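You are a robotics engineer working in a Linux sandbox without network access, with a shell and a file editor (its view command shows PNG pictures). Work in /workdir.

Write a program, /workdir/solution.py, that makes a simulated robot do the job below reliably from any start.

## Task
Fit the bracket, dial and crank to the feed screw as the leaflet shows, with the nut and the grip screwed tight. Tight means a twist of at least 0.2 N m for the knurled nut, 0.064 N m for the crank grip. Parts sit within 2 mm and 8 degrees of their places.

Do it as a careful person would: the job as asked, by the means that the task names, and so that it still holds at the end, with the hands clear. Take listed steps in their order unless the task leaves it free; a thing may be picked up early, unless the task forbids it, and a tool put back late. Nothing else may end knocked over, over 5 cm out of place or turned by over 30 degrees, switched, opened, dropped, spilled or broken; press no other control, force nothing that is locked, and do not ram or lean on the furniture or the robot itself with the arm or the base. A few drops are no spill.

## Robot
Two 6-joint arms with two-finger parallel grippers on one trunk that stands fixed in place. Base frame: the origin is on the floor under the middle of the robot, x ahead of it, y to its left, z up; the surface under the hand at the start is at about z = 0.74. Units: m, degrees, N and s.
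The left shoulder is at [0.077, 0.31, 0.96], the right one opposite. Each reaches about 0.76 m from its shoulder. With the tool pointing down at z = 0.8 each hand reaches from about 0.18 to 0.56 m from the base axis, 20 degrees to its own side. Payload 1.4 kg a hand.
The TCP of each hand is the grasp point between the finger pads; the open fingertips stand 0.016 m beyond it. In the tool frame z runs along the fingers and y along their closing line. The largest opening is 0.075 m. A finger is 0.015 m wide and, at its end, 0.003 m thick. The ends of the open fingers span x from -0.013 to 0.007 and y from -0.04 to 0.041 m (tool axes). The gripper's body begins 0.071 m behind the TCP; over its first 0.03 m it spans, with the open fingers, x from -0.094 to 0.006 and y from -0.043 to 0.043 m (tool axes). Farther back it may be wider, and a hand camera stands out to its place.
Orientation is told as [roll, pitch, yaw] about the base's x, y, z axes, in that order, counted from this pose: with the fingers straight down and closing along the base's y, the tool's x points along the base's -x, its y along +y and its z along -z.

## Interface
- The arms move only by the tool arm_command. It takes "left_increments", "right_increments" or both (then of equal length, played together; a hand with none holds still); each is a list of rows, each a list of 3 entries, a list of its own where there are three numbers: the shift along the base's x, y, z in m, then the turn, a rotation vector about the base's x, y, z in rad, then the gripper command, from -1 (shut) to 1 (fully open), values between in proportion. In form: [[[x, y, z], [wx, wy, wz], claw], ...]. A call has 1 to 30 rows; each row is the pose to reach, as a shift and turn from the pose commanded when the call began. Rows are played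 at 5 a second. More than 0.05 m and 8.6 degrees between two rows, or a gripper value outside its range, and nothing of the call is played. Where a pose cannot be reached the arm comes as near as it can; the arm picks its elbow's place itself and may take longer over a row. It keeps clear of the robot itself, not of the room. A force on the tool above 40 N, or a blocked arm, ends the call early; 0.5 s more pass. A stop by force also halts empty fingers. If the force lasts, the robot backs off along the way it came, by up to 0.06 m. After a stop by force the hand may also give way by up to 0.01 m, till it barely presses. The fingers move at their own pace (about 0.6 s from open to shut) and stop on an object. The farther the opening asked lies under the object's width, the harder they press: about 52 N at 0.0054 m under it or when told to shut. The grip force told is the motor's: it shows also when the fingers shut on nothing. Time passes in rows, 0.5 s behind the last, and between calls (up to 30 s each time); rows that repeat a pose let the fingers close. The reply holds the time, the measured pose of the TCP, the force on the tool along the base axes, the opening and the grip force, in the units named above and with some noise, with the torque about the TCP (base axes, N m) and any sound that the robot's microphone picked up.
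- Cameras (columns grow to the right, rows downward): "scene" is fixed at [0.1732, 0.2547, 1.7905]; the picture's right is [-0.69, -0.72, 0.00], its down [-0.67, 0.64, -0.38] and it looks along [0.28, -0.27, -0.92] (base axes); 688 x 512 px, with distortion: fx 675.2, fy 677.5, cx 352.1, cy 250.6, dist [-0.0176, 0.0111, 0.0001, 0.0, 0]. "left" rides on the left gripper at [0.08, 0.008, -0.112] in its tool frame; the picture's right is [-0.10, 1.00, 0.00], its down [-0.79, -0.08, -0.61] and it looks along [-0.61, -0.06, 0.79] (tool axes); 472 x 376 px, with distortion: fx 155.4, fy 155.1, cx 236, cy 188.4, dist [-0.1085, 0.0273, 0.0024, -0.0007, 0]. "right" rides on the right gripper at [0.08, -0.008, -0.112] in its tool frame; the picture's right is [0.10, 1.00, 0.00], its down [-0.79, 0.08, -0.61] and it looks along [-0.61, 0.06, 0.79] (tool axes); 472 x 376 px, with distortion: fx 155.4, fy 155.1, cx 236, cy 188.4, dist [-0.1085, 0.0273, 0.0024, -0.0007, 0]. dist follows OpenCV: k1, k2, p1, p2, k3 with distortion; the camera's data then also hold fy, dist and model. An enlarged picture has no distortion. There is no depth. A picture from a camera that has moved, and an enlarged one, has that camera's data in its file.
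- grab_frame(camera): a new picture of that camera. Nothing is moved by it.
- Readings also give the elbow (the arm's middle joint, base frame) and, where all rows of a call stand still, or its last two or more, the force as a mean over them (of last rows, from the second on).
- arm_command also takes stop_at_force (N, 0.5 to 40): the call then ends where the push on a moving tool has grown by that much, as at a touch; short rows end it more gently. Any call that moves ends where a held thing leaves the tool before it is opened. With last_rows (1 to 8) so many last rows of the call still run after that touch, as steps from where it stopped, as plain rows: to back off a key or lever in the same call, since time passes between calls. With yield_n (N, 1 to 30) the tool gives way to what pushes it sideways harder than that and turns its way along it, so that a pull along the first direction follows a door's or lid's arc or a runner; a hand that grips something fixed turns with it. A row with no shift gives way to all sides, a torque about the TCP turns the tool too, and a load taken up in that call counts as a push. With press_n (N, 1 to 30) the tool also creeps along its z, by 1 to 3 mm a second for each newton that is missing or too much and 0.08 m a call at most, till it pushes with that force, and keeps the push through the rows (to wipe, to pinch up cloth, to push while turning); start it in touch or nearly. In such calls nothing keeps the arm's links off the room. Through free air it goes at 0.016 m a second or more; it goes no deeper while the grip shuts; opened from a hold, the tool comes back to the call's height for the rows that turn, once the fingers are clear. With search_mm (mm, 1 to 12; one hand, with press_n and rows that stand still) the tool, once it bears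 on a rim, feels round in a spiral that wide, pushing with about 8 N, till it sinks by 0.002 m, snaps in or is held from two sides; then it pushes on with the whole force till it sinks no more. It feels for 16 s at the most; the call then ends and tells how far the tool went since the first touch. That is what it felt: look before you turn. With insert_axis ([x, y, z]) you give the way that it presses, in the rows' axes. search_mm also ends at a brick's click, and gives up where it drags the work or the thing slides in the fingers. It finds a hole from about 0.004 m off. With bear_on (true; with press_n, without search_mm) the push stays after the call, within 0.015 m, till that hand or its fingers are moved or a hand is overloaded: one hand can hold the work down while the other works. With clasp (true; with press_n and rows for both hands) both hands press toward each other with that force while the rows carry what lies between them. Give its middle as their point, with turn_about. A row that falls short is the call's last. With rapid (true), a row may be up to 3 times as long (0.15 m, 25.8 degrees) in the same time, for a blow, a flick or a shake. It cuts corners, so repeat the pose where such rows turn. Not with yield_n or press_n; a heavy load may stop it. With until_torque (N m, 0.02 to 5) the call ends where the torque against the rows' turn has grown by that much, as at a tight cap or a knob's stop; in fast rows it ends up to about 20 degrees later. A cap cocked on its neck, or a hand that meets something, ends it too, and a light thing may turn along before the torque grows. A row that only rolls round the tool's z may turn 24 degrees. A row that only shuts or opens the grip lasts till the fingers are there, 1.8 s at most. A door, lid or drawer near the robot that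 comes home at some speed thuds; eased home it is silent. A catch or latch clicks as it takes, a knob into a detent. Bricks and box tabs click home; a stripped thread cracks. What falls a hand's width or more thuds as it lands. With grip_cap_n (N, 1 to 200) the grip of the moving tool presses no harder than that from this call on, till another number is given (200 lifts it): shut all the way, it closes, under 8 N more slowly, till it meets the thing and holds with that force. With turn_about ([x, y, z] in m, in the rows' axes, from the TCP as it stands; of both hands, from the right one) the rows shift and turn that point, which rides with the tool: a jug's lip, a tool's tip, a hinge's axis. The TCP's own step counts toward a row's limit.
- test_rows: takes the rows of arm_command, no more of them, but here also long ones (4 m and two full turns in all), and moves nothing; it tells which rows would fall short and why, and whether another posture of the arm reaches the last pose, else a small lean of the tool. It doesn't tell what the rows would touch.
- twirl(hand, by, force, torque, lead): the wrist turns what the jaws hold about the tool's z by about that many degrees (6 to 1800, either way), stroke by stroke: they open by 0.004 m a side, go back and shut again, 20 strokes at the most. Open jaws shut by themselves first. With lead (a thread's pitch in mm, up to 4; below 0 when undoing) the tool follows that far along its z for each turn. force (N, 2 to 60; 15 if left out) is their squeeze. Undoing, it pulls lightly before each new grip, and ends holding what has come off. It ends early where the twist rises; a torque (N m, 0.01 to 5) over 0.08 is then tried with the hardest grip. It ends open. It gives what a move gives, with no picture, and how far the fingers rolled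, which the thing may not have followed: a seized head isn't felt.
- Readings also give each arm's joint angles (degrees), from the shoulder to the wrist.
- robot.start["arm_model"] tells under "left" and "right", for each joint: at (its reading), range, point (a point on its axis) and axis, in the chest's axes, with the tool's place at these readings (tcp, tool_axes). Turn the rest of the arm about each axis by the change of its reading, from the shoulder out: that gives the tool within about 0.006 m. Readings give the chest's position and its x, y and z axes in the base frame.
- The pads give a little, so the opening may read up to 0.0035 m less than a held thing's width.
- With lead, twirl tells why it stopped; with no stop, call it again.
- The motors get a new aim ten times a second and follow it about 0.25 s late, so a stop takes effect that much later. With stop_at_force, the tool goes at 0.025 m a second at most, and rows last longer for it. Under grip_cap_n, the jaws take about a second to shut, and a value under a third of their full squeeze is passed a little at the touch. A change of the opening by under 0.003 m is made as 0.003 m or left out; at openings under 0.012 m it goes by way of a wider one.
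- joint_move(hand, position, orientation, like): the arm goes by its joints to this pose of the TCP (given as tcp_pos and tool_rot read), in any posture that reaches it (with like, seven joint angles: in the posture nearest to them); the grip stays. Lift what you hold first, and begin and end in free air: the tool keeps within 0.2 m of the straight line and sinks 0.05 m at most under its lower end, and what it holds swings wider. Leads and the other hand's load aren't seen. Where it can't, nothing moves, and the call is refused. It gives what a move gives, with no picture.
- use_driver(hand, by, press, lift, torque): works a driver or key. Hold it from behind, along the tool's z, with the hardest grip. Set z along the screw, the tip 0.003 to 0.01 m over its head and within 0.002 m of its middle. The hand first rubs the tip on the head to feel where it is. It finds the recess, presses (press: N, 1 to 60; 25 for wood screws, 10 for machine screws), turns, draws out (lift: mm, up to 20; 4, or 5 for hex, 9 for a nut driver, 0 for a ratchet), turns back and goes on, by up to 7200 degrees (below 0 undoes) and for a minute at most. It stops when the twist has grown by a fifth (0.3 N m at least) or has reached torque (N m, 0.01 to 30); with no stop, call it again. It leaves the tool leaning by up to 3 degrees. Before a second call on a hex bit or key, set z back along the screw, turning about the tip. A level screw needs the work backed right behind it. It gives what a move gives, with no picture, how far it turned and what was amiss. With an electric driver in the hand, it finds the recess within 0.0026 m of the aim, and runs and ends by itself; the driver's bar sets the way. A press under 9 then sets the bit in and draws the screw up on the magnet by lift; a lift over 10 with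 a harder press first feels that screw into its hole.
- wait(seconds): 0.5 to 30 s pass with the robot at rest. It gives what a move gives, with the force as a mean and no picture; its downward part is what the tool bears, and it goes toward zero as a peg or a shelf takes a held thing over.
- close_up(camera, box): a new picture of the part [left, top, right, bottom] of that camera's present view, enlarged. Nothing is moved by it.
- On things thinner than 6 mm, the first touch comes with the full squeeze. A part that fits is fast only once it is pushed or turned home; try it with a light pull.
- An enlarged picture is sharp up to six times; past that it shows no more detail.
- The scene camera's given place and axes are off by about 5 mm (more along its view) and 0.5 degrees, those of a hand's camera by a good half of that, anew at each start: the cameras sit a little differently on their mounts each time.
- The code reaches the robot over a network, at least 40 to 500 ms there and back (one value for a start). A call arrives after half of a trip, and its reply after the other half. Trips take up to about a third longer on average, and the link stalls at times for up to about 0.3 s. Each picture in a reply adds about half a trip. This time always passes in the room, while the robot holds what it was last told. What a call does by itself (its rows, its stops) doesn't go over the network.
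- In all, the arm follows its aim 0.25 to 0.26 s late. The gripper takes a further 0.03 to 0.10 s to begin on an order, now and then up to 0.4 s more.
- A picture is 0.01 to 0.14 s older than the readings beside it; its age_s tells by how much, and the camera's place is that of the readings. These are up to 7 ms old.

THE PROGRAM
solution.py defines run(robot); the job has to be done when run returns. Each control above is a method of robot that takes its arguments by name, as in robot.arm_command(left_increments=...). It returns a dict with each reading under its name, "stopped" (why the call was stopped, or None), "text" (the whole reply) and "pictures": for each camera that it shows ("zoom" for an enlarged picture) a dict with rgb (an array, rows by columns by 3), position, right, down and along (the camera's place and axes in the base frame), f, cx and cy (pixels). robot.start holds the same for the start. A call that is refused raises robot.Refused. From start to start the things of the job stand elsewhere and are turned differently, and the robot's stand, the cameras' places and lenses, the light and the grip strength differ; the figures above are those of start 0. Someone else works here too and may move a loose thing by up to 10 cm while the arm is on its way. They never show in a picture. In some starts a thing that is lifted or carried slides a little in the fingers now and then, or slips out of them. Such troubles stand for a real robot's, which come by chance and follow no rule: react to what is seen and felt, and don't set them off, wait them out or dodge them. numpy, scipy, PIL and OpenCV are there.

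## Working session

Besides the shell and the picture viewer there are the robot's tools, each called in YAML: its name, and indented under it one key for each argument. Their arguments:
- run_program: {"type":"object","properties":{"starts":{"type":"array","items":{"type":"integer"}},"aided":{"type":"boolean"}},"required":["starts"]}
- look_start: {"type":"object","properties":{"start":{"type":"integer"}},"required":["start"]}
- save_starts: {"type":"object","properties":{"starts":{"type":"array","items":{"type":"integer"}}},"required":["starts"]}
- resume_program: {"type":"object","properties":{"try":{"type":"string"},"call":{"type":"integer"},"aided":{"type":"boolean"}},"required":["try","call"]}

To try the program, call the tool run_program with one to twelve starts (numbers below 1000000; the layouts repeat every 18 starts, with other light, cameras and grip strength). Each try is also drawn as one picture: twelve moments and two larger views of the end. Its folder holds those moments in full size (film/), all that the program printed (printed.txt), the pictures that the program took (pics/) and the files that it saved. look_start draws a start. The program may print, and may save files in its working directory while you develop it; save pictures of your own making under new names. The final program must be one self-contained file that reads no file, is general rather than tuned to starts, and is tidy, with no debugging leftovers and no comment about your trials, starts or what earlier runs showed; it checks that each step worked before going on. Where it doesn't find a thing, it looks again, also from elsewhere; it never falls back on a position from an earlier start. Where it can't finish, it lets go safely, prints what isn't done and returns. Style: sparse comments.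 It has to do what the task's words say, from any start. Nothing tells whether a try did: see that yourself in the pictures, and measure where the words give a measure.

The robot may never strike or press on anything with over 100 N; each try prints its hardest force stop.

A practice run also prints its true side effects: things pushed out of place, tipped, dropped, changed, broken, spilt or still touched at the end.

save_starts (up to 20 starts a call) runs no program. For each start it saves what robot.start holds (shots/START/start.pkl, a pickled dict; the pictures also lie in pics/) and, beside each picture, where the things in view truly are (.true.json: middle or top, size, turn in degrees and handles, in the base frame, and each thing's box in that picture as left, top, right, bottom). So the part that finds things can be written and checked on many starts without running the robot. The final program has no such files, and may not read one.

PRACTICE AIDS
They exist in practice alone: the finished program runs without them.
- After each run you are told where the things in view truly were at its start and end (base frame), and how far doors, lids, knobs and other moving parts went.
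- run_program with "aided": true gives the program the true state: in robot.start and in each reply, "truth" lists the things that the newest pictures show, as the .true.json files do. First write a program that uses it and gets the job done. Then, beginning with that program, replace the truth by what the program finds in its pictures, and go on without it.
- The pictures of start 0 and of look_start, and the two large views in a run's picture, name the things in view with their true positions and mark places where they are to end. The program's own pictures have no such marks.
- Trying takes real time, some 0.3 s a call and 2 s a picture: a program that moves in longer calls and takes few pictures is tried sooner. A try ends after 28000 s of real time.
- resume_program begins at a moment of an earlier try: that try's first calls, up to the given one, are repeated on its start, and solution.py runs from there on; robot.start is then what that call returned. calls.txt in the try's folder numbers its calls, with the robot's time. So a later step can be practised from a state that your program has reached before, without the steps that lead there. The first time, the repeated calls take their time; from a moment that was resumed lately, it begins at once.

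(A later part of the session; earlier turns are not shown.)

View /workdir/pics/starts0.png

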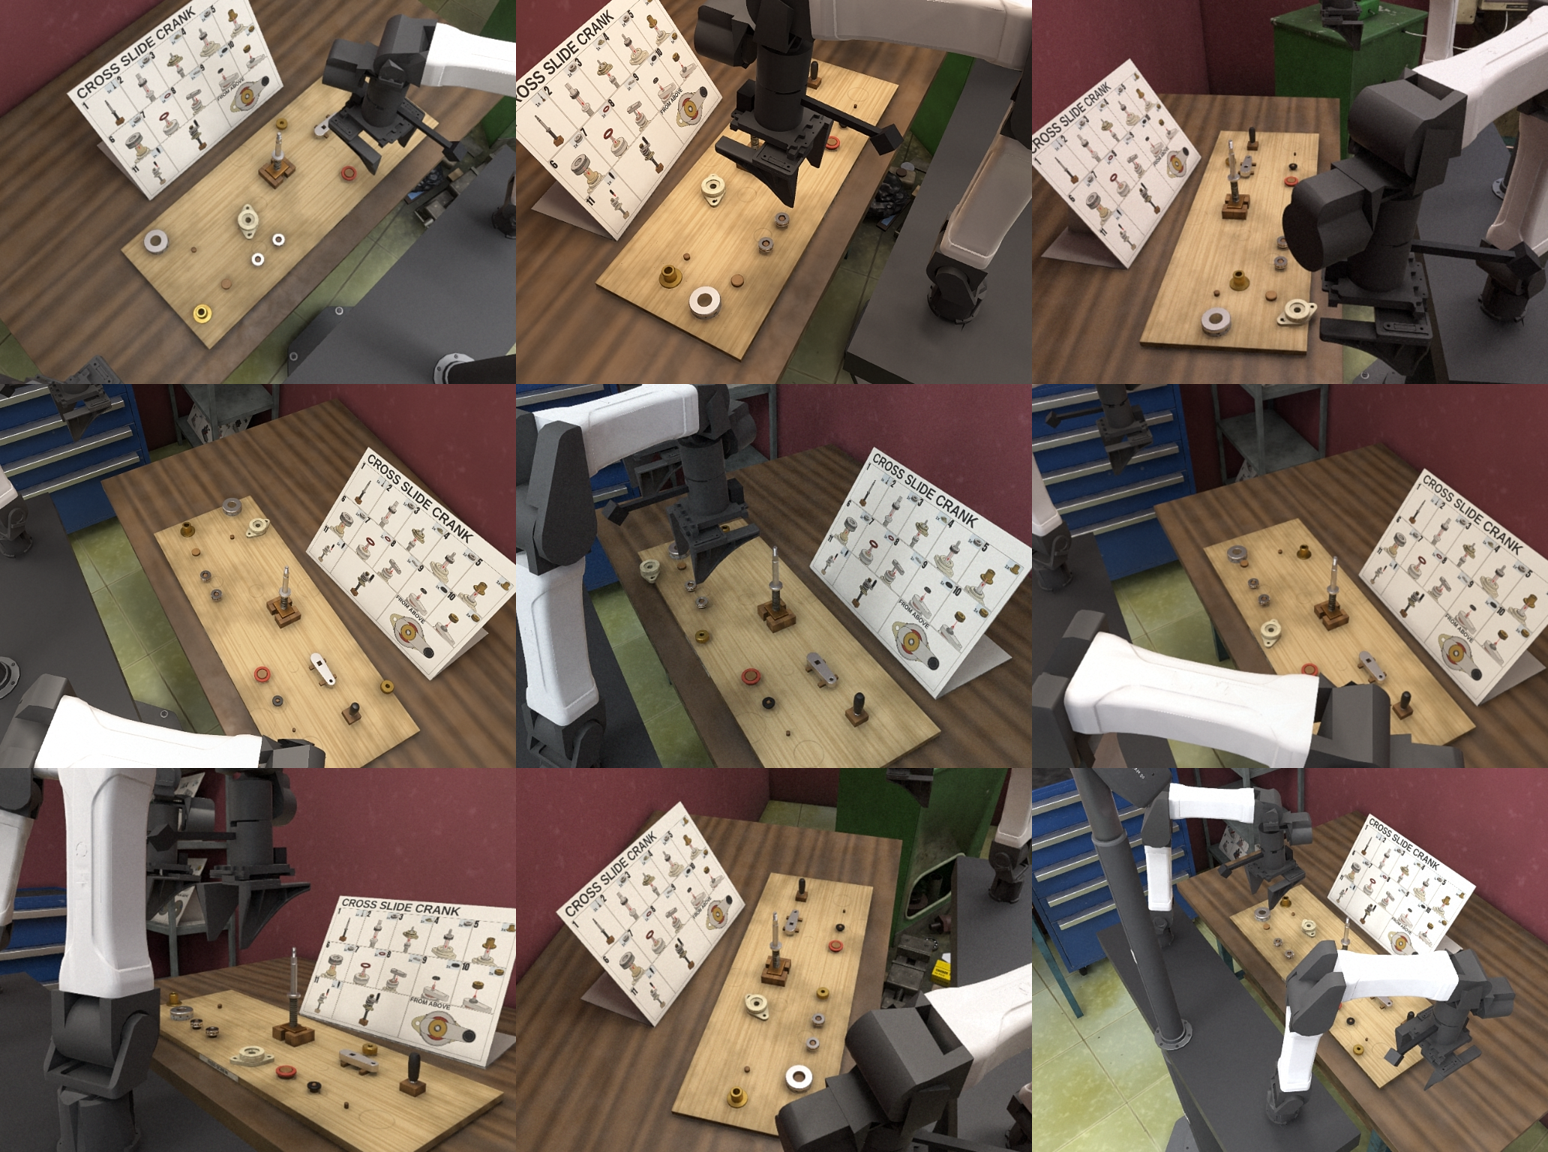

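View /workdir/pics/starts1.png

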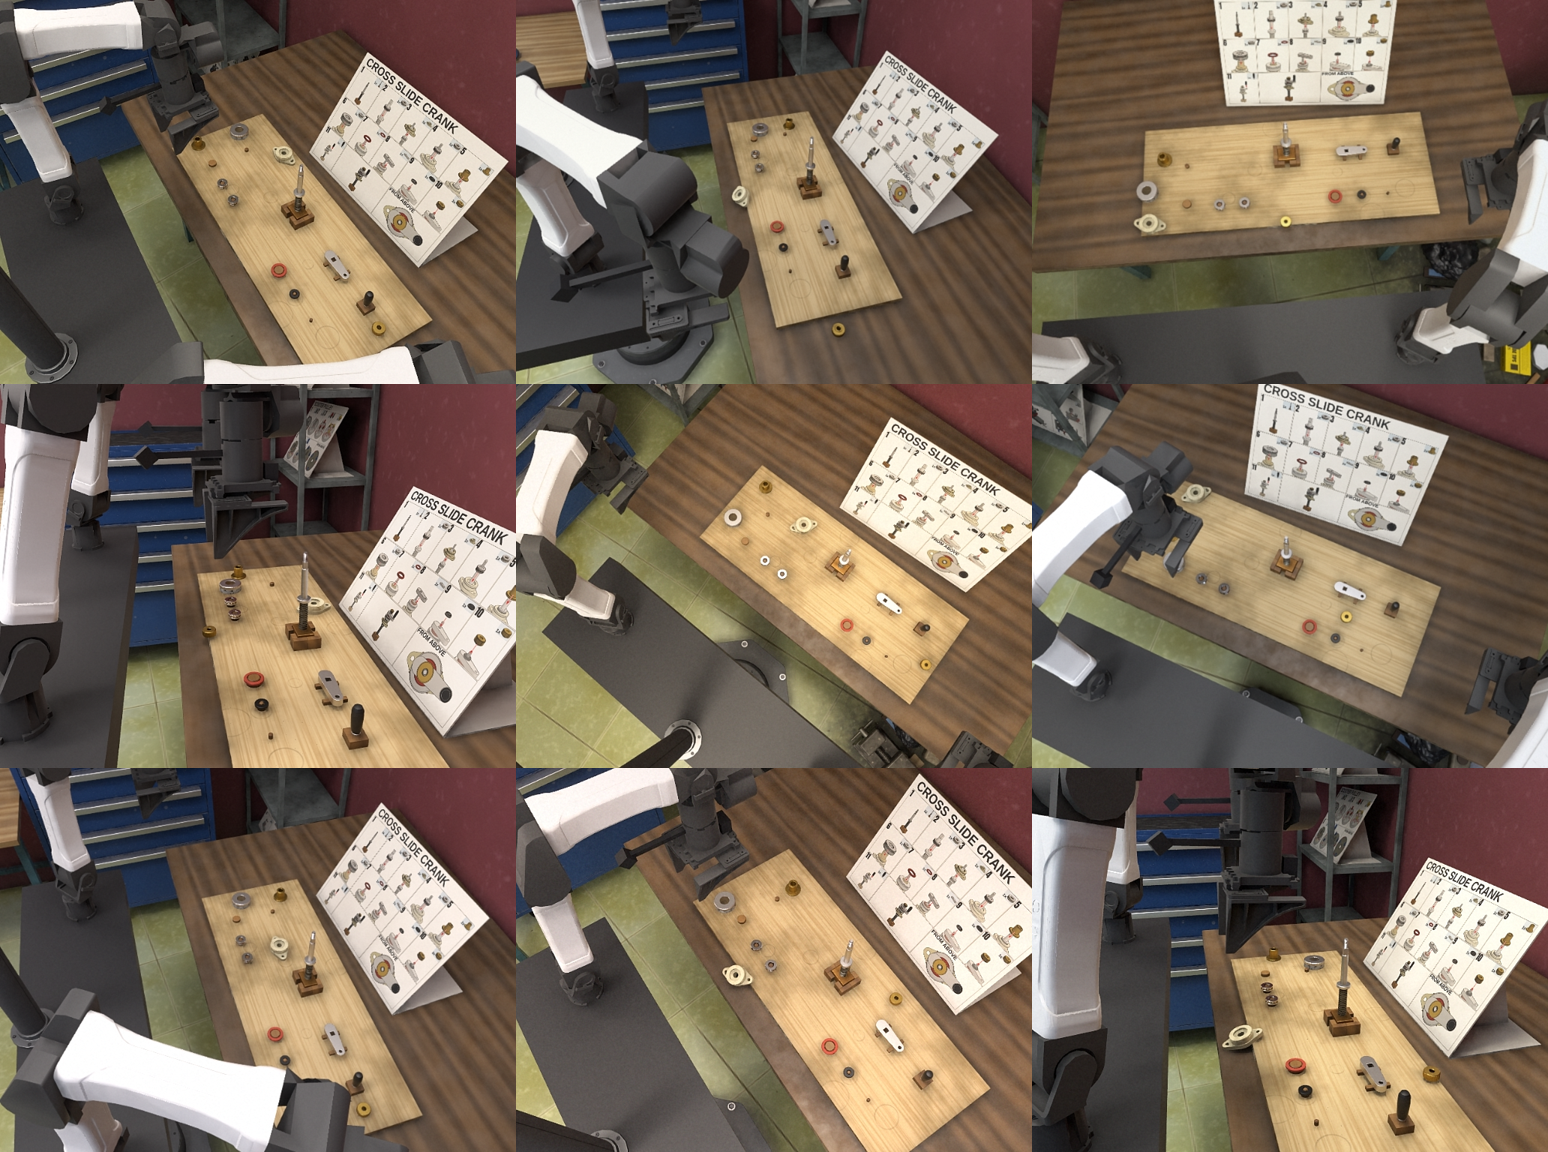

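```bash
cd /workdir; cat > solution.py <<'E'
import numpy as np
def run(robot):
    s=robot.start
    c=s['pictures']['scene']
    print({k:v for k,v in c.items() if k!='rgb'})
    def proj(p):
        d=np.array(p)-c['position']; z=d@c['along']
        return c['cx']+c['f']*(d@c['right'])/z, c['cy']+c['f']*(d@c['down'])/z
    for t in s['truth']:
        if 'board' in t['name'] or 'leaf' in t['name']: continue
        pts=[t['centre']]
        if t['name']=='feed screw':
            pts=[np.array(t['centre'])+[0,0,.05],np.array(t['centre'])-[0,0,.05]]
        for p in pts:
            u,v=proj(p)
            try:
                r=robot.close_up(camera='scene',box=[int(u-57),int(v-42),int(u+57),int(v+43)])
                print(t['name'],r['text'],{k:v for k,v in r['pictures']['zoom'].items() if k!='rgb'})
            except robot.Refused as e: print(t['name'],e)
E
```

```text
(no output)
```

run_program:
  starts: [6,17,13]
  aided: true

```text
start 6: the program ran to its end; ended at 2 s after 12 calls; force stops 0; side effects: none; picture: runs/003_start6/film.png
truly, at the start (base frame, m): thrust race middle [0.415, 0.075, 0.766], turned -90.0 degrees; thrust race middle [0.415, 0.135, 0.766], turned -90.0 degrees; screw bracket middle [0.406, -0.066, 0.765], turned 147.0 degrees; dial hub middle [0.456, 0.309, 0.768], turned -88.0 degrees; graduated dial middle [0.425, 0.215, 0.764], turned -90.0 degrees; fibre washer middle [0.415, -0.145, 0.764], turned -90.0 degrees; crank arm middle [0.53, -0.199, 0.768], turned -90.0 degrees; black washer middle [0.415, -0.21, 0.764], turned -90.0 degrees; knurled nut middle [0.59, -0.174, 0.763], turned -58.0 degrees; crank grip middle [0.53, -0.305, 0.788], turned -90.0 degrees; feed screw middle [0.53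, -0.035, 0.845], turned -90.0 degrees; feed screw board middle [0.495, -0.035, 0.758], turned -90.0 degrees
truly, at the end (base frame, m): thrust race middle [0.415, 0.075, 0.766], turned -90.0 degrees; thrust race middle [0.415, 0.135, 0.766], turned -90.0 degrees; screw bracket middle [0.406, -0.066, 0.765], turned 147.0 degrees; dial hub middle [0.456, 0.309, 0.768], turned -88.0 degrees; graduated dial middle [0.425, 0.215, 0.764], turned -90.0 degrees; fibre washer middle [0.415, -0.145, 0.764], turned -90.0 degrees; crank arm middle [0.53, -0.199, 0.768], turned -90.0 degrees; black washer middle [0.415, -0.21, 0.764], turned -90.0 degrees; knurled nut middle [0.59, -0.174, 0.763], turned -58.0 degrees; crank grip middle [0.53, -0.305, 0.788], turned -90.0 degrees; feed screw middle [0.53, -0.035, 0.845], turned -90.0 degrees; feed screw board middle [0.495, -0.035, 0.758], turned -90.0 degrees
), 'down': array([-0.1364, -0.174 , -0.9752]), 'along': array([ 0.6017,  0.7675, -0.2211]), 'f': 3849.2, 'cx': 1035.8, 'cy': -50.4, 'age_s': 0.111}
graduated dial 6.00 times; it has an f, cx and cy of its own {'position': array([-0.063 , -0.6887,  1.1122]), 'right': array([ 0.787, -0.617,  0.   ]), 'down': array([-0.1364, -0.174 , -0.9752]), 'along': array([ 0.6017,  0.7675, -0.2211]), 'f': 3849.2, 'cx': 975.6, 'cy': -163.9, 'age_s': 0.107}
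fibre washer 6.00 times; it has an f, cx and cy of its own {'position': array([-0.063 , -0.6887,  1.1122]), 'right': array([ 0.787, -0.617,  0.   ]), 'down': array([-0.1364, -0.174 , -0.9752]), 'along': array([ 0.6017,  0.7675, -0.2211]), 'f': 3845.5, 'cx': 146.3, 'cy': -624.6, 'age_s': 0.083}
crank arm 5.99 times; it has an f, cx and cy of its own {'position': array([-0.063 , -0.6887,  1.1122]), 'right': array([ 0.787, -0.617,  0.   ]), 'down': array([-0.1364, -0.174 , -0.9752]), 'along': array([ 0.6017,  0.7675, -0.2211]), 'f': 3838.1, 'cx': -435.3, 'cy': -551.5, 'age_s': 0.069}
black washer 5.99 times; it has an f, cx and cy of its own {'position': array([-0.063 , -0.6887,  1.1122]), 'right': array([ 0.787, -0.617,  0.   ]), 'down': array([-0.1364, -0.174 , -0.9752]), 'along': array([ 0.6017,  0.7675, -0.2211]), 'f': 3838.1, 'cx': -75.4, 'cy': -742.9, 'age_s': 0.056}
knurled nut 5.99 times; it has an f, cx and cy of its own {'position': array([-0.063 , -0.6887,  1.1122]), 'right': array([ 0.787, -0.617,  0.   ]), 'down': array([-0.1364, -0.174 , -0.9752]), 'along': array([ 0.6017,  0.7675, -0.2211]), 'f': 3838.1, 'cx': -525.1, 'cy': -462.0, 'age_s': 0.099}
crank grip 5.98 times; it has an f, cx and cy of its own {'position': array([-0.063 , -0.6887,  1.1122]), 'right': array([ 0.787, -0.617,  0.   ]), 'down': array([-0.1364, -0.174 , -0.9752]), 'along': array([ 0.6017,  0.7675, -0.2211]), 'f': 3830.7, 'cx': -877.9, 'cy': -640.3, 'age_s': 0.085}
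feed screw 6.02 times; it has an f, cx and cy of its own {'position': array([-0.063 , -0.6887,  1.1122]), 'right': array([ 0.787, -0.617,  0.   ]), 'down': array([-0.1364, -0.174 , -0.9752]), 'along': array([ 0.6017,  0.7675, -0.2211]), 'f': 3856.6, 'cx': 79.4, 'cy': 183.3, 'age_s': 0.061}
feed screw 6.01 times; it has an f, cx and cy of its own {'position': array([-0.063 , -0.6887,  1.1122]), 'right': array([ 0.787, -0.617,  0.   ]), 'down': array([-0.1364, -0.174 , -0.9752]), 'along': array([ 0.6017,  0.7675, -0.2211]), 'f': 3852.9, 'cx': 85.9, 'cy': -218.4, 'age_s': 0.104}

start 17: the program ran to its end; ended at 3 s after 12 calls; force stops 0; side effects: none; picture: runs/003_start17/film.png
truly, at the start (base frame, m): thrust race middle [0.365, 0.125, 0.766], turned -90.0 degrees; thrust race middle [0.365, 0.185, 0.766], turned -90.0 degrees; screw bracket middle [0.289, 0.012, 0.761], turned -178.0 degrees; dial hub middle [0.412, 0.357, 0.768], turned -13.0 degrees; graduated dial middle [0.501, 0.294, 0.764], turned -61.0 degrees; fibre washer middle [0.365, -0.095, 0.764], turned -90.0 degrees; crank arm middle [0.48, -0.149, 0.768], turned -90.0 degrees; black washer middle [0.365, -0.16, 0.764], turned -90.0 degrees; knurled nut middle [0.574, -0.165, 0.763], turned 148.0 degrees; crank grip middle [0.48, -0.255, 0.788], turned -90.0 degrees; feed screw middle [0.48, 0.015, 0.845], turned -90.0 degrees; feed screw board middle [0.445, 0.015, 0.758], turned -90.0 degrees
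truly, at the end (base frame, m): thrust race middle [0.365, 0.125, 0.766], turned -90.0 degrees; thrust race middle [0.365, 0.185, 0.766], turned -90.0 degrees; screw bracket middle [0.289, 0.012, 0.761], turned -178.0 degrees; dial hub middle [0.412, 0.357, 0.768], turned -13.0 degrees; graduated dial middle [0.501, 0.294, 0.764], turned -61.0 degrees; fibre washer middle [0.365, -0.095, 0.764], turned -90.0 degrees; crank arm middle [0.48, -0.149, 0.768], turned -90.0 degrees; black washer middle [0.365, -0.16, 0.764], turned -90.0 degrees; knurled nut middle [0.574, -0.165, 0.763], turned 148.0 degrees; crank grip middle [0.48, -0.255, 0.788], turned -90.0 degrees; feed screw middle [0.48, 0.015, 0.845], turned -90.0 degrees; feed screw board middle [0.445, 0.015, 0.758], turned -90.0 degrees
89, -0.3984, -0.9129]), 'along': array([ 0.1988,  0.891 , -0.4082]), 'f': 3786.9, 'cx': 470.9, 'cy': 309.3, 'age_s': 0.055}
graduated dial 6.01 times; it has an f, cx and cy of its own {'position': array([ 0.2117, -0.7203,  1.2382]), 'right': array([ 0.976 , -0.2177,  0.    ]), 'down': array([-0.0889, -0.3984, -0.9129]), 'along': array([ 0.1988,  0.891 , -0.4082]), 'f': 3783.2, 'cx': 145.9, 'cy': 243.3, 'age_s': 0.059}
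fibre washer 6.00 times; it has an f, cx and cy of its own {'position': array([ 0.2117, -0.7203,  1.2382]), 'right': array([ 0.976 , -0.2177,  0.    ]), 'down': array([-0.0889, -0.3984, -0.9129]), 'along': array([ 0.1988,  0.891 , -0.4082]), 'f': 3775.9, 'cx': 284.5, 'cy': -564.4, 'age_s': 0.073}
crank arm 5.99 times; it has an f, cx and cy of its own {'position': array([ 0.2117, -0.7203,  1.2382]), 'right': array([ 0.976 , -0.2177,  0.    ]), 'down': array([-0.0889, -0.3984, -0.9129]), 'along': array([ 0.1988,  0.891 , -0.4082]), 'f': 3768.6, 'cx': -339.4, 'cy': -629.3, 'age_s': 0.087}
black washer 5.99 times; it has an f, cx and cy of its own {'position': array([ 0.2117, -0.7203,  1.2382]), 'right': array([ 0.976 , -0.2177,  0.    ]), 'down': array([-0.0889, -0.3984, -0.9129]), 'along': array([ 0.1988,  0.891 , -0.4082]), 'f': 3768.6, 'cx': 200.5, 'cy': -766.5, 'age_s': 0.081}
knurled nut 5.98 times; it has an f, cx and cy of its own {'position': array([ 0.2117, -0.7203,  1.2382]), 'right': array([ 0.976 , -0.2177,  0.    ]), 'down': array([-0.0889, -0.3984, -0.9129]), 'along': array([ 0.1988,  0.891 , -0.4082]), 'f': 3761.3, 'cx': -806.0, 'cy': -634.4, 'age_s': 0.096}
crank grip 5.97 times; it has an f, cx and cy of its own {'position': array([ 0.2117, -0.7203,  1.2382]), 'right': array([ 0.976 , -0.2177,  0.    ]), 'down': array([-0.0889, -0.3984, -0.9129]), 'along': array([ 0.1988,  0.891 , -0.4082]), 'f': 3757.7, 'cx': -583.4, 'cy': -908.0, 'age_s': 0.1}
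feed screw 6.02 times; it has an f, cx and cy of its own {'position': array([ 0.2117, -0.7203,  1.2382]), 'right': array([ 0.976 , -0.2177,  0.    ]), 'down': array([-0.0889, -0.3984, -0.9129]), 'along': array([ 0.1988,  0.891 , -0.4082]), 'f': 3786.9, 'cx': -107.1, 'cy': 267.3, 'age_s': 0.037}
feed screw 6.00 times; it has an f, cx and cy of its own {'position': array([ 0.2117, -0.7203,  1.2382]), 'right': array([ 0.976 , -0.2177,  0.    ]), 'down': array([-0.0889, -0.3984, -0.9129]), 'along': array([ 0.1988,  0.891 , -0.4082]), 'f': 3779.5, 'cx': -88.0, 'cy': -116.0, 'age_s': 0.042}

start 13: the program ran to its end; ended at 1 s after 10 calls; force stops 0; side effects: none; picture: runs/003_start13/film.png
truly, at the start (base frame, m): thrust race middle [0.415, 0.075, 0.766], turned -90.0 degrees; thrust race middle [0.415, 0.135, 0.766], turned -90.0 degrees; screw bracket middle [0.561, 0.115, 0.765], turned 139.0 degrees; dial hub middle [0.586, 0.272, 0.768], turned -50.0 degrees; graduated dial middle [0.455, 0.283, 0.764], turned 78.0 degrees; fibre washer middle [0.415, -0.145, 0.764], turned -90.0 degrees; crank arm middle [0.53, -0.199, 0.768], turned -90.0 degrees; black washer middle [0.415, -0.21, 0.764], turned -90.0 degrees; knurled nut middle [0.461, -0.367, 0.763], turned -1.0 degrees; crank grip middle [0.53, -0.305, 0.788], turned -90.0 degrees
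truly, at the end (base frame, m): thrust race middle [0.415, 0.075, 0.766], turned -90.0 degrees; thrust race middle [0.415, 0.135, 0.766], turned -90.0 degrees; screw bracket middle [0.561, 0.115, 0.765], turned 139.0 degrees; dial hub middle [0.586, 0.272, 0.768], turned -50.0 degrees; graduated dial middle [0.455, 0.283, 0.764], turned 78.0 degrees; fibre washer middle [0.415, -0.145, 0.764], turned -90.0 degrees; crank arm middle [0.53, -0.199, 0.768], turned -90.0 degrees; black washer middle [0.415, -0.21, 0.764], turned -90.0 degrees; knurled nut middle [0.461, -0.367, 0.763], turned -1.0 degrees; crank grip middle [0.53, -0.305, 0.788], turned -90.0 degrees
04, -0.6131, -0.2142]), 'along': array([ 0.1668,  0.1344, -0.9768]), 'f': 3328.8, 'cx': 489.0, 'cy': 345.4, 'age_s': 0.125}
screw bracket 6.01 times; it has an f, cx and cy of its own {'position': array([ 0.2316, -0.0743,  1.8747]), 'right': array([ 0.6276, -0.7785,  0.    ]), 'down': array([-0.7604, -0.6131, -0.2142]), 'along': array([ 0.1668,  0.1344, -0.9768]), 'f': 3325.5, 'cx': 176.0, 'cy': 621.2, 'age_s': 0.122}
dial hub 6.00 times; it has an f, cx and cy of its own {'position': array([ 0.2316, -0.0743,  1.8747]), 'right': array([ 0.6276, -0.7785,  0.    ]), 'down': array([-0.7604, -0.6131, -0.2142]), 'along': array([ 0.1668,  0.1344, -0.9768]), 'f': 3319.0, 'cx': 476.7, 'cy': 937.9, 'age_s': 0.099}
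graduated dial 6.00 times; it has an f, cx and cy of its own {'position': array([ 0.2316, -0.0743,  1.8747]), 'right': array([ 0.6276, -0.7785,  0.    ]), 'down': array([-0.7604, -0.6131, -0.2142]), 'along': array([ 0.1668,  0.1344, -0.9768]), 'f': 3322.3, 'cx': 741.6, 'cy': 680.7, 'age_s': 0.129}
fibre washer 6.00 times; it has an f, cx and cy of its own {'position': array([ 0.2316, -0.0743,  1.8747]), 'right': array([ 0.6276, -0.7785,  0.    ]), 'down': array([-0.7604, -0.6131, -0.2142]), 'along': array([ 0.1668,  0.1344, -0.9768]), 'f': 3319.0, 'cx': -166.2, 'cy': -169.6, 'age_s': 0.106}
crank arm 6.00 times; it has an f, cx and cy of its own {'position': array([ 0.2316, -0.0743,  1.8747]), 'right': array([ 0.6276, -0.7785,  0.    ]), 'down': array([-0.7604, -0.6131, -0.2142]), 'along': array([ 0.1668,  0.1344, -0.9768]), 'f': 3322.3, 'cx': -503.7, 'cy': -2.6, 'age_s': 0.103}
black washer 5.99 times; it has an f, cx and cy of its own {'position': array([ 0.2316, -0.0743,  1.8747]), 'right': array([ 0.6276, -0.7785,  0.    ]), 'down': array([-0.7604, -0.6131, -0.2142]), 'along': array([ 0.1668,  0.1344, -0.9768]), 'f': 3315.9, 'cx': -321.8, 'cy': -295.0, 'age_s': 0.123}
knurled nut 5.98 times; it has an f, cx and cy of its own {'position': array([ 0.2316, -0.0743,  1.8747]), 'right': array([ 0.6276, -0.7785,  0.    ]), 'down': array([-0.7604, -0.6131, -0.2142]), 'along': array([ 0.1668,  0.1344, -0.9768]), 'f': 3309.5, 'cx': -789.4, 'cy': -486.2, 'age_s': 0.12}
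crank grip 5.99 times; it has an f, cx and cy of its own {'position': array([ 0.2316, -0.0743,  1.8747]), 'right': array([ 0.6276, -0.7785,  0.    ]), 'down': array([-0.7604, -0.6131, -0.2142]), 'along': array([ 0.1668,  0.1344, -0.9768]), 'f': 3312.7, 'cx': -784.1, 'cy': -199.3, 'age_s': 0.116}
```

```bash
cd /workdir; cat > mont.py <<'E'
import sys,glob
from PIL import Image, ImageDraw
def mont(files,out,cols=3,crop=None,scale=1.0,label=True):
    ims=[]
    for f in files:
        im=Image.open(f).convert('RGB') if isinstance(f,str) else Image.fromarray(f)
        if crop: im=im.crop(crop)
        if scale!=1: im=im.resize((int(im.width*scale),int(im.height*scale)),Image.LANCZOS)
        if label and isinstance(f,str): ImageDraw.Draw(im).text((3,3),f.split('/')[-1],fill=(0,255,255))
        ims.append(im)
    w=max(i.width for i in ims);h=max(i.height for i in ims)
    W=Image.new('RGB',(w*cols,h*((len(ims)+cols-1)//cols)))
    for i,im in enumerate(ims): W.paste(im,(w*(i%cols),h*(i//cols)))
    W.save(out)
if __name__=='__main__':
    mont(sys.argv[4:],sys.argv[1],int(sys.argv[2]),scale=float(sys.argv[3]))
E
python3 -c "
from mont import *
f=sorted(glob.glob('runs/003_start6/pics/*zoom.png'))
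mont(f[:10],'pics/a.png',4,crop=(160,90,530,420))
mont(f[10:],'pics/b.png',2,crop=(160,0,530,512),scale=1.8)
f=sorted(glob.glob('runs/003_start17/pics/*zoom.png'))
mont(f[:12],'pics/c.png',4,crop=(160,90,530,420))
f=sorted(glob.glob('runs/003_start13/pics/*zoom.png'))
mont(f[:12],'pics/d.png',4,crop=(200,120,490,390))
"
```

```text
(no output)
```

View /workdir/pics/a.png

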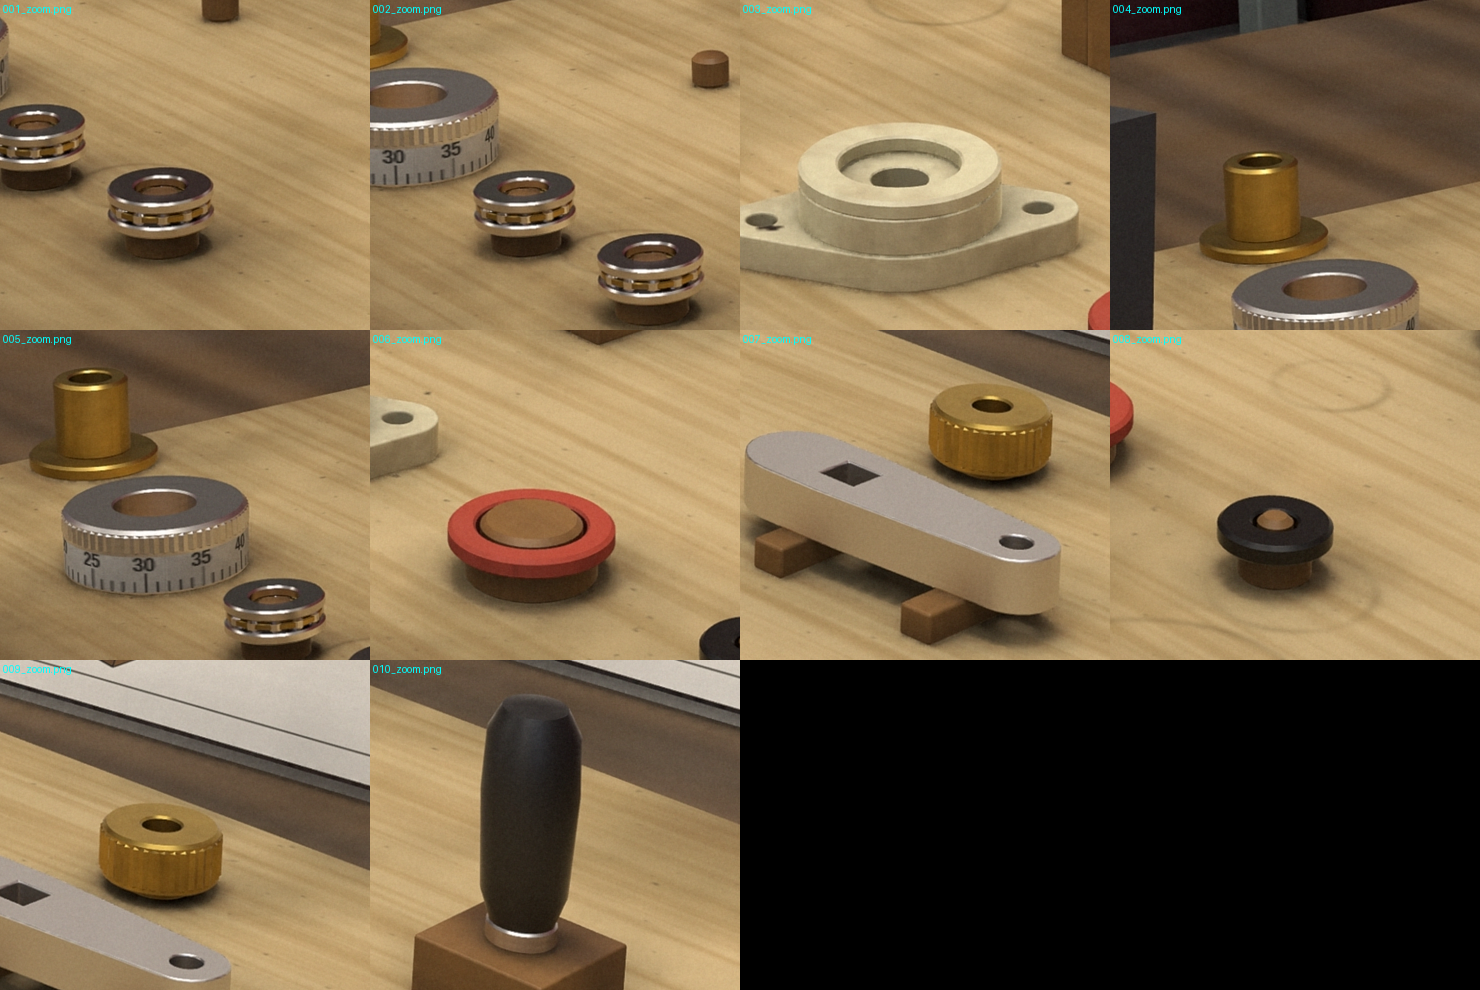

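View /workdir/pics/b.png

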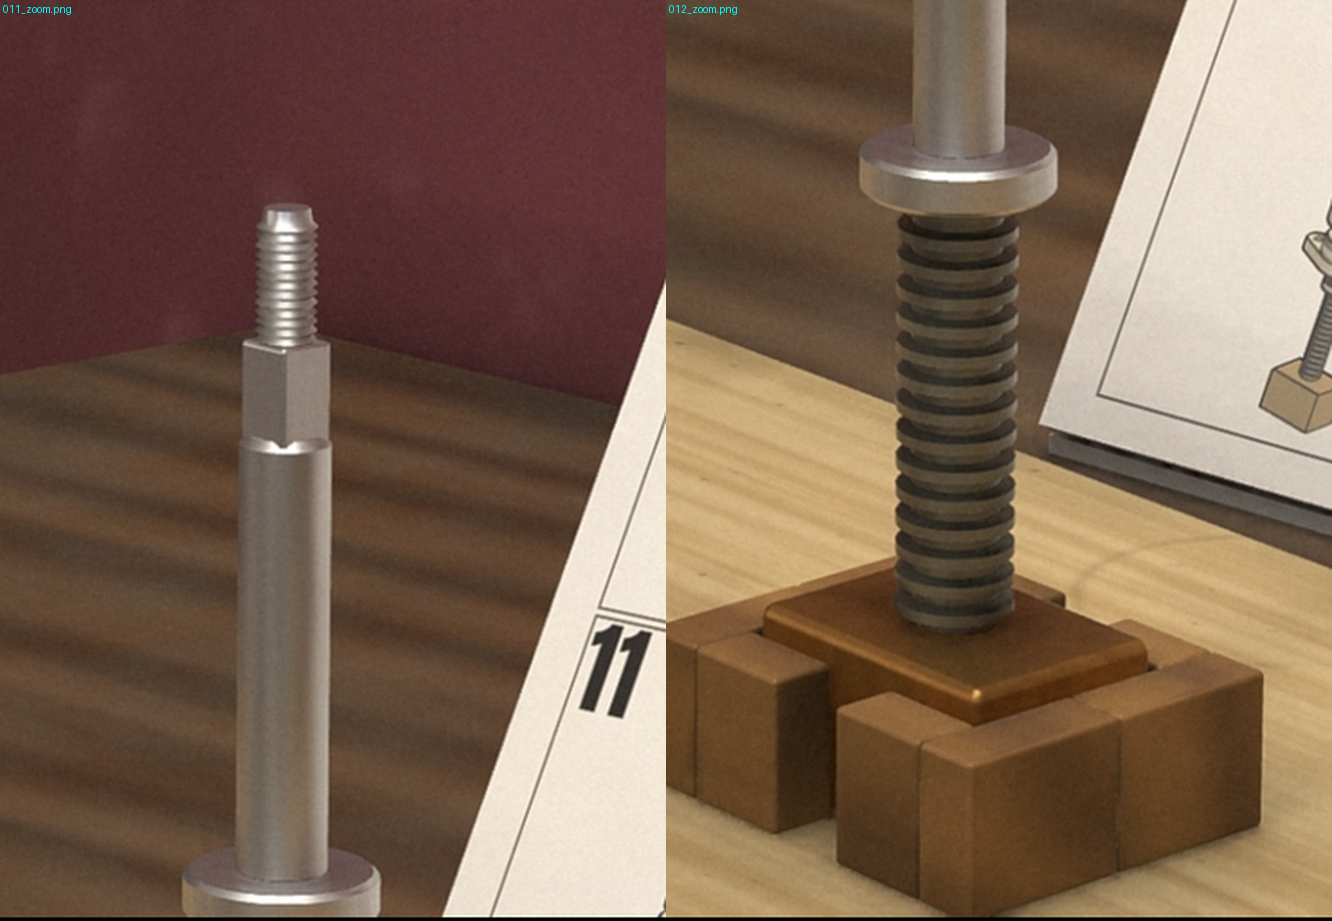

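View /workdir/pics/c.png

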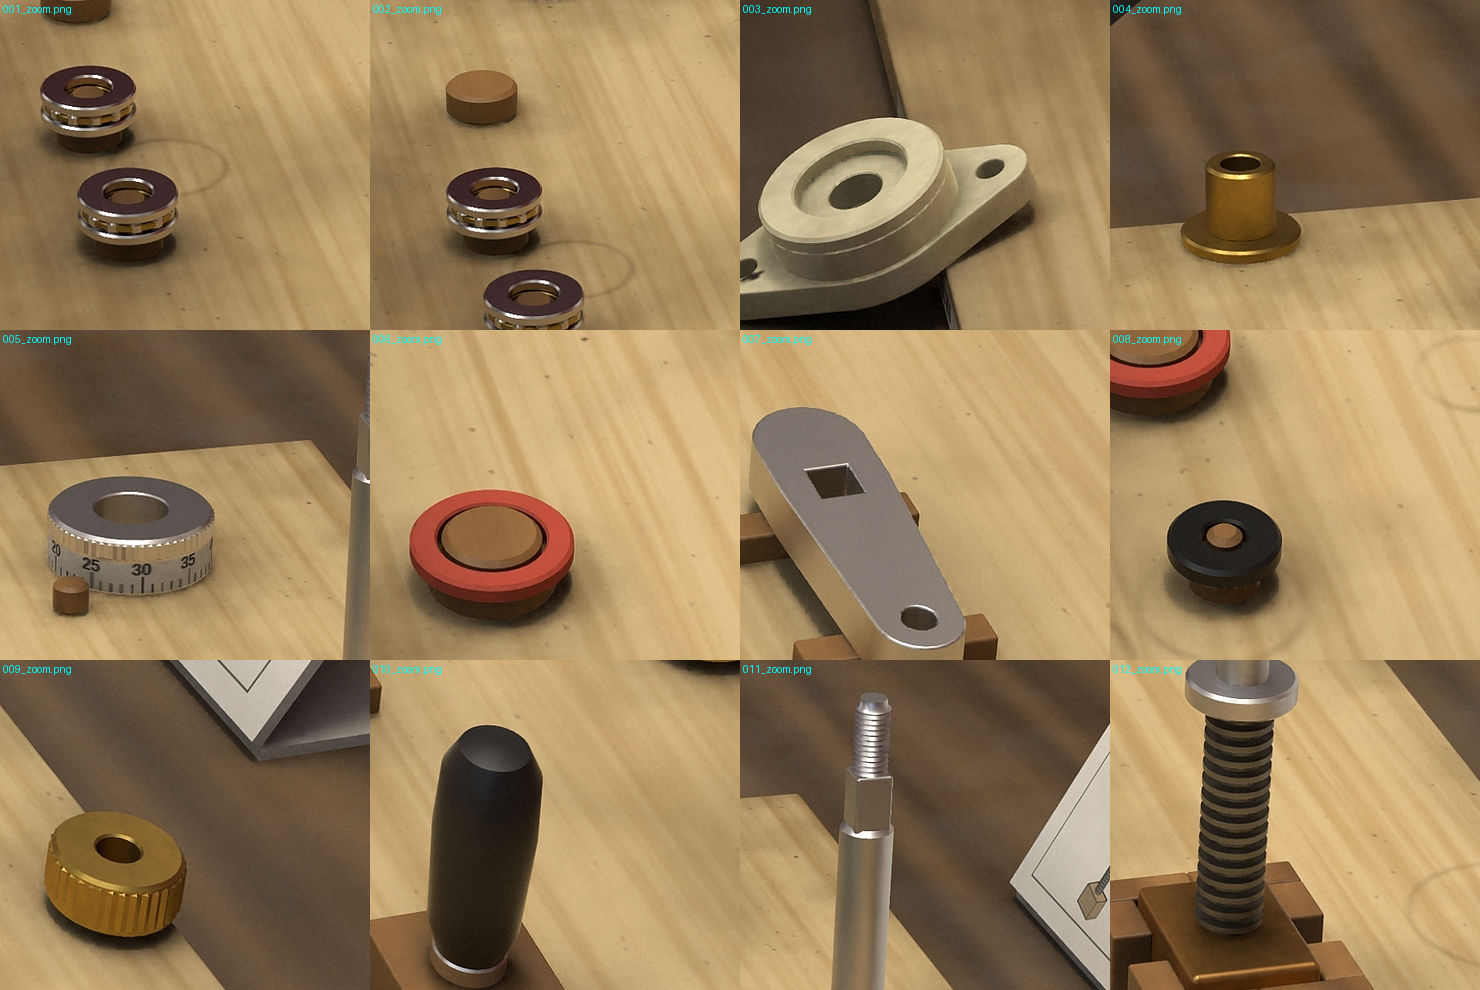

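View /workdir/pics/d.png

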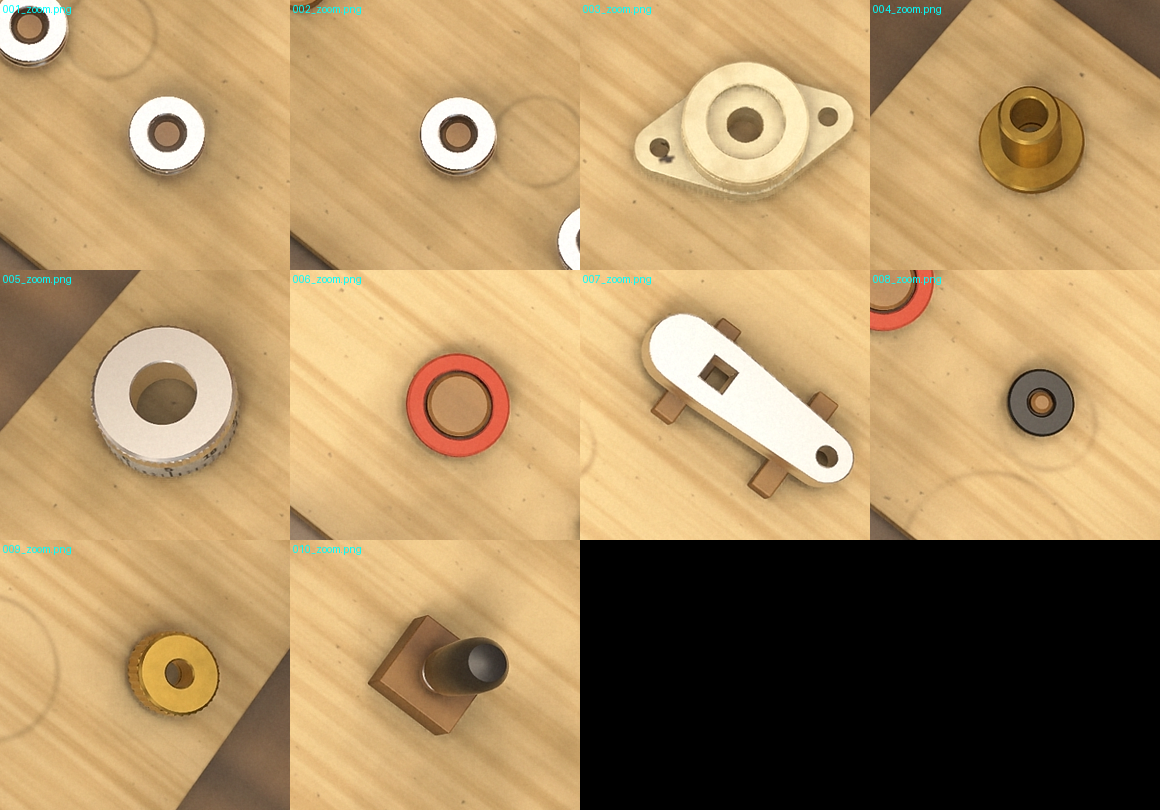

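```bash
cd /workdir; cat > kin.py <<'E'
import numpy as np, pickle
from scipy.spatial.transform import Rotation as Rot
def rot(v): return Rot.from_rotvec(v).as_matrix()
def rv(R): return Rot.from_matrix(R).as_rotvec()
R0=np.diag([-1.,1,-1])
def ori(yaw,pitch):
    return rot([0,0,np.radians(yaw)])@rot([0,-np.radians(pitch),0])@R0
class Kin:
    def __init__(s,start,hand):
        m=start['arm_model'][hand]; A=np.array(start['chest axes']).T; o=np.array(start['chest position'])
        s.idx=[0,1,3,4,5,6]
        s.at=np.radians(np.array(m['at'])[s.idx]); s.rng=np.radians(np.array(m['range'])[s.idx])
        s.pt=np.array(m['point'])[s.idx]@A.T+o; s.ax=np.array(m['axis'])[s.idx]@A.T
        s.ax/=np.linalg.norm(s.ax,axis=1)[:,None]
        s.tcp=A@m['tcp']+o; s.R=A@np.array(m['tool_axes']).T
        s.K=[np.array([[0,-a[2],a[1]],[a[2],0,-a[0]],[-a[1],a[0],0]]) for a in s.ax]
    def fk(s,q):
        R=np.eye(3);t=np.zeros(3);P=[];A=[]
        for i in range(6):
            P.append(R@s.pt[i]+t);A.append(R@s.ax[i])
            a=q[i]-s.at[i];Ri=np.eye(3)+np.sin(a)*s.K[i]+(1-np.cos(a))*s.K[i]@s.K[i]
            t=t+R@(s.pt[i]-Ri@s.pt[i]);R=R@Ri
        p=R@s.tcp+t;P=np.array(P);A=np.array(A)
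        return p,R@s.R,np.vstack([np.cross(A,p-P).T,A.T])
    def ik(s,p,R,q=None,n=40):
        q=s.at.copy() if q is None else q.copy()
        for _ in range(n):
            p1,R1,J=s.fk(q);e=np.r_[p-p1,0.2*rv(R@R1.T)];J[3:]*=0.2
            if np.linalg.norm(e)<1e-4: break
            d=J.T@np.linalg.solve(J@J.T+1e-4*np.eye(6),e); d*=min(1,.4/np.abs(d).max())
            q=np.clip(q+d,s.rng[:,0],s.rng[:,1])
        return q,np.linalg.norm(e)
E
cat > reach.py <<'E'
from kin import *
st=pickle.load(open('shots/0/start.pkl','rb'))
K=Kin(st,'left')
print(np.round(ori(0,30),2))
for d in [0.46,0.505,0.535,0.565,0.595,0.61,0.627,0.647]:
  print('dist',d)
  for th in [-40,-30,-20,0,20,30,35,40,45,50,60,90]:
    s=''
    for yaw in range(-170,171,10):
        q,e=K.ik(np.array([0.06+d,0.3,0.95]),ori(yaw,th),np.radians([0,30,120,60,90,0]))
        s+=('.' if e>1e-3 else str(min(9,int((175-np.degrees(q[2]))/10))))
    if s.strip('.'): print(f'  {th:4d}',s)
E
time python3 reach.py
python3 -c "
import pickle
from PIL import Image
for s in (12,6,2):
    im=Image.fromarray(pickle.load(open(f'shots/{s}/start.pkl','rb'))['pictures']['scene']['rgb']); print(im.size)
"
```

```text
[[-0.87  0.    0.5 ]
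 [ 0.    1.    0.  ]
 [-0.5   0.   -0.87]]
dist 0.46
   -40 .....899...................998.....
   -30 .....999...................999.....
   -20 .....999...................999.....
     0 .....999...................999.....
    20 .........99999999999999999.........
    30 .........99999999999999999.........
    35 .........99999888888899999.........
    40 .........99998877777889999.........
    45 .........99987776667778999.........
    50 .........99987666666678999.........
    60 .........99876555555567899.........
    90 ...........5443322233445...........
dist 0.505
   -40 .....99.....................99.....
   -30 .....99.....................99.....
   -20 .....99.....................99.....
    20 ............99999999999............
    30 ...........9999999999999...........
    35 ..........999999999999999..........
    40 ..........999999888999999..........
    45 ..........999988888889999..........
    50 ..........999887777788999..........
    60 ..........998766666667899..........
    90 ...........6554433344556...........
dist 0.535
   -40 .....99.....................99.....
   -30 .....9.......................9.....
   -20 .....9.......................9.....
    30 ............99999999999............
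    35 ...........9999999999999...........
    40 ...........9999999999999...........
    45 ...........9999999999999...........
    50 ..........999998888899999..........
    60 ..........999877767778999..........
    90 ..........876654444456678..........
dist 0.565
   -40 .....9.......................9.....
   -30 .....9.......................9.....
    30 ...............99999...............
    35 .............999999999.............
    40 ............99999999999............
    45 ............99999999999............
    50 ...........9999999999999...........
    60 ...........9998877788999...........
    90 ..........987665555566789..........
dist 0.595
    40 ..............9999999..............
    45 .............999999999.............
    50 ............99999999999............
    60 ............99998889999............
    90 ..........998776666677899..........
dist 0.61
    40 ................999................
    45 ..............9999999..............
    50 .............999999999.............
    60 ............99999999999............
    90 ..........999877666778999..........
dist 0.627
    45 ...............99999...............
    50 ..............9999999..............
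    60 ............99999999999............
    90 ..........999887777788999..........
dist 0.647
    50 ...............99999...............
    60 .............999999999.............
    90 ..........999988777889999..........
(688, 512)
(688, 512)
(688, 512)
real	0m29.477s
user	0m28.926s
sys	0m0.125s
```

save_starts:
  starts: [18,19,28,1000,1001,1002]

```text
shots/18: start.pkl, pics/000_scene.true.json, pics/000_right.true.json, pics/000_left.true.json
shots/19: start.pkl, pics/000_scene.true.json, pics/000_right.true.json, pics/000_left.true.json
shots/28: start.pkl, pics/000_scene.true.json, pics/000_right.true.json, pics/000_left.true.json
shots/1000: start.pkl, pics/000_scene.true.json, pics/000_right.true.json, pics/000_left.true.json
shots/1001: start.pkl, pics/000_scene.true.json, pics/000_right.true.json, pics/000_left.true.json
shots/1002: start.pkl, pics/000_scene.true.json, pics/000_right.true.json, pics/000_left.true.json
```

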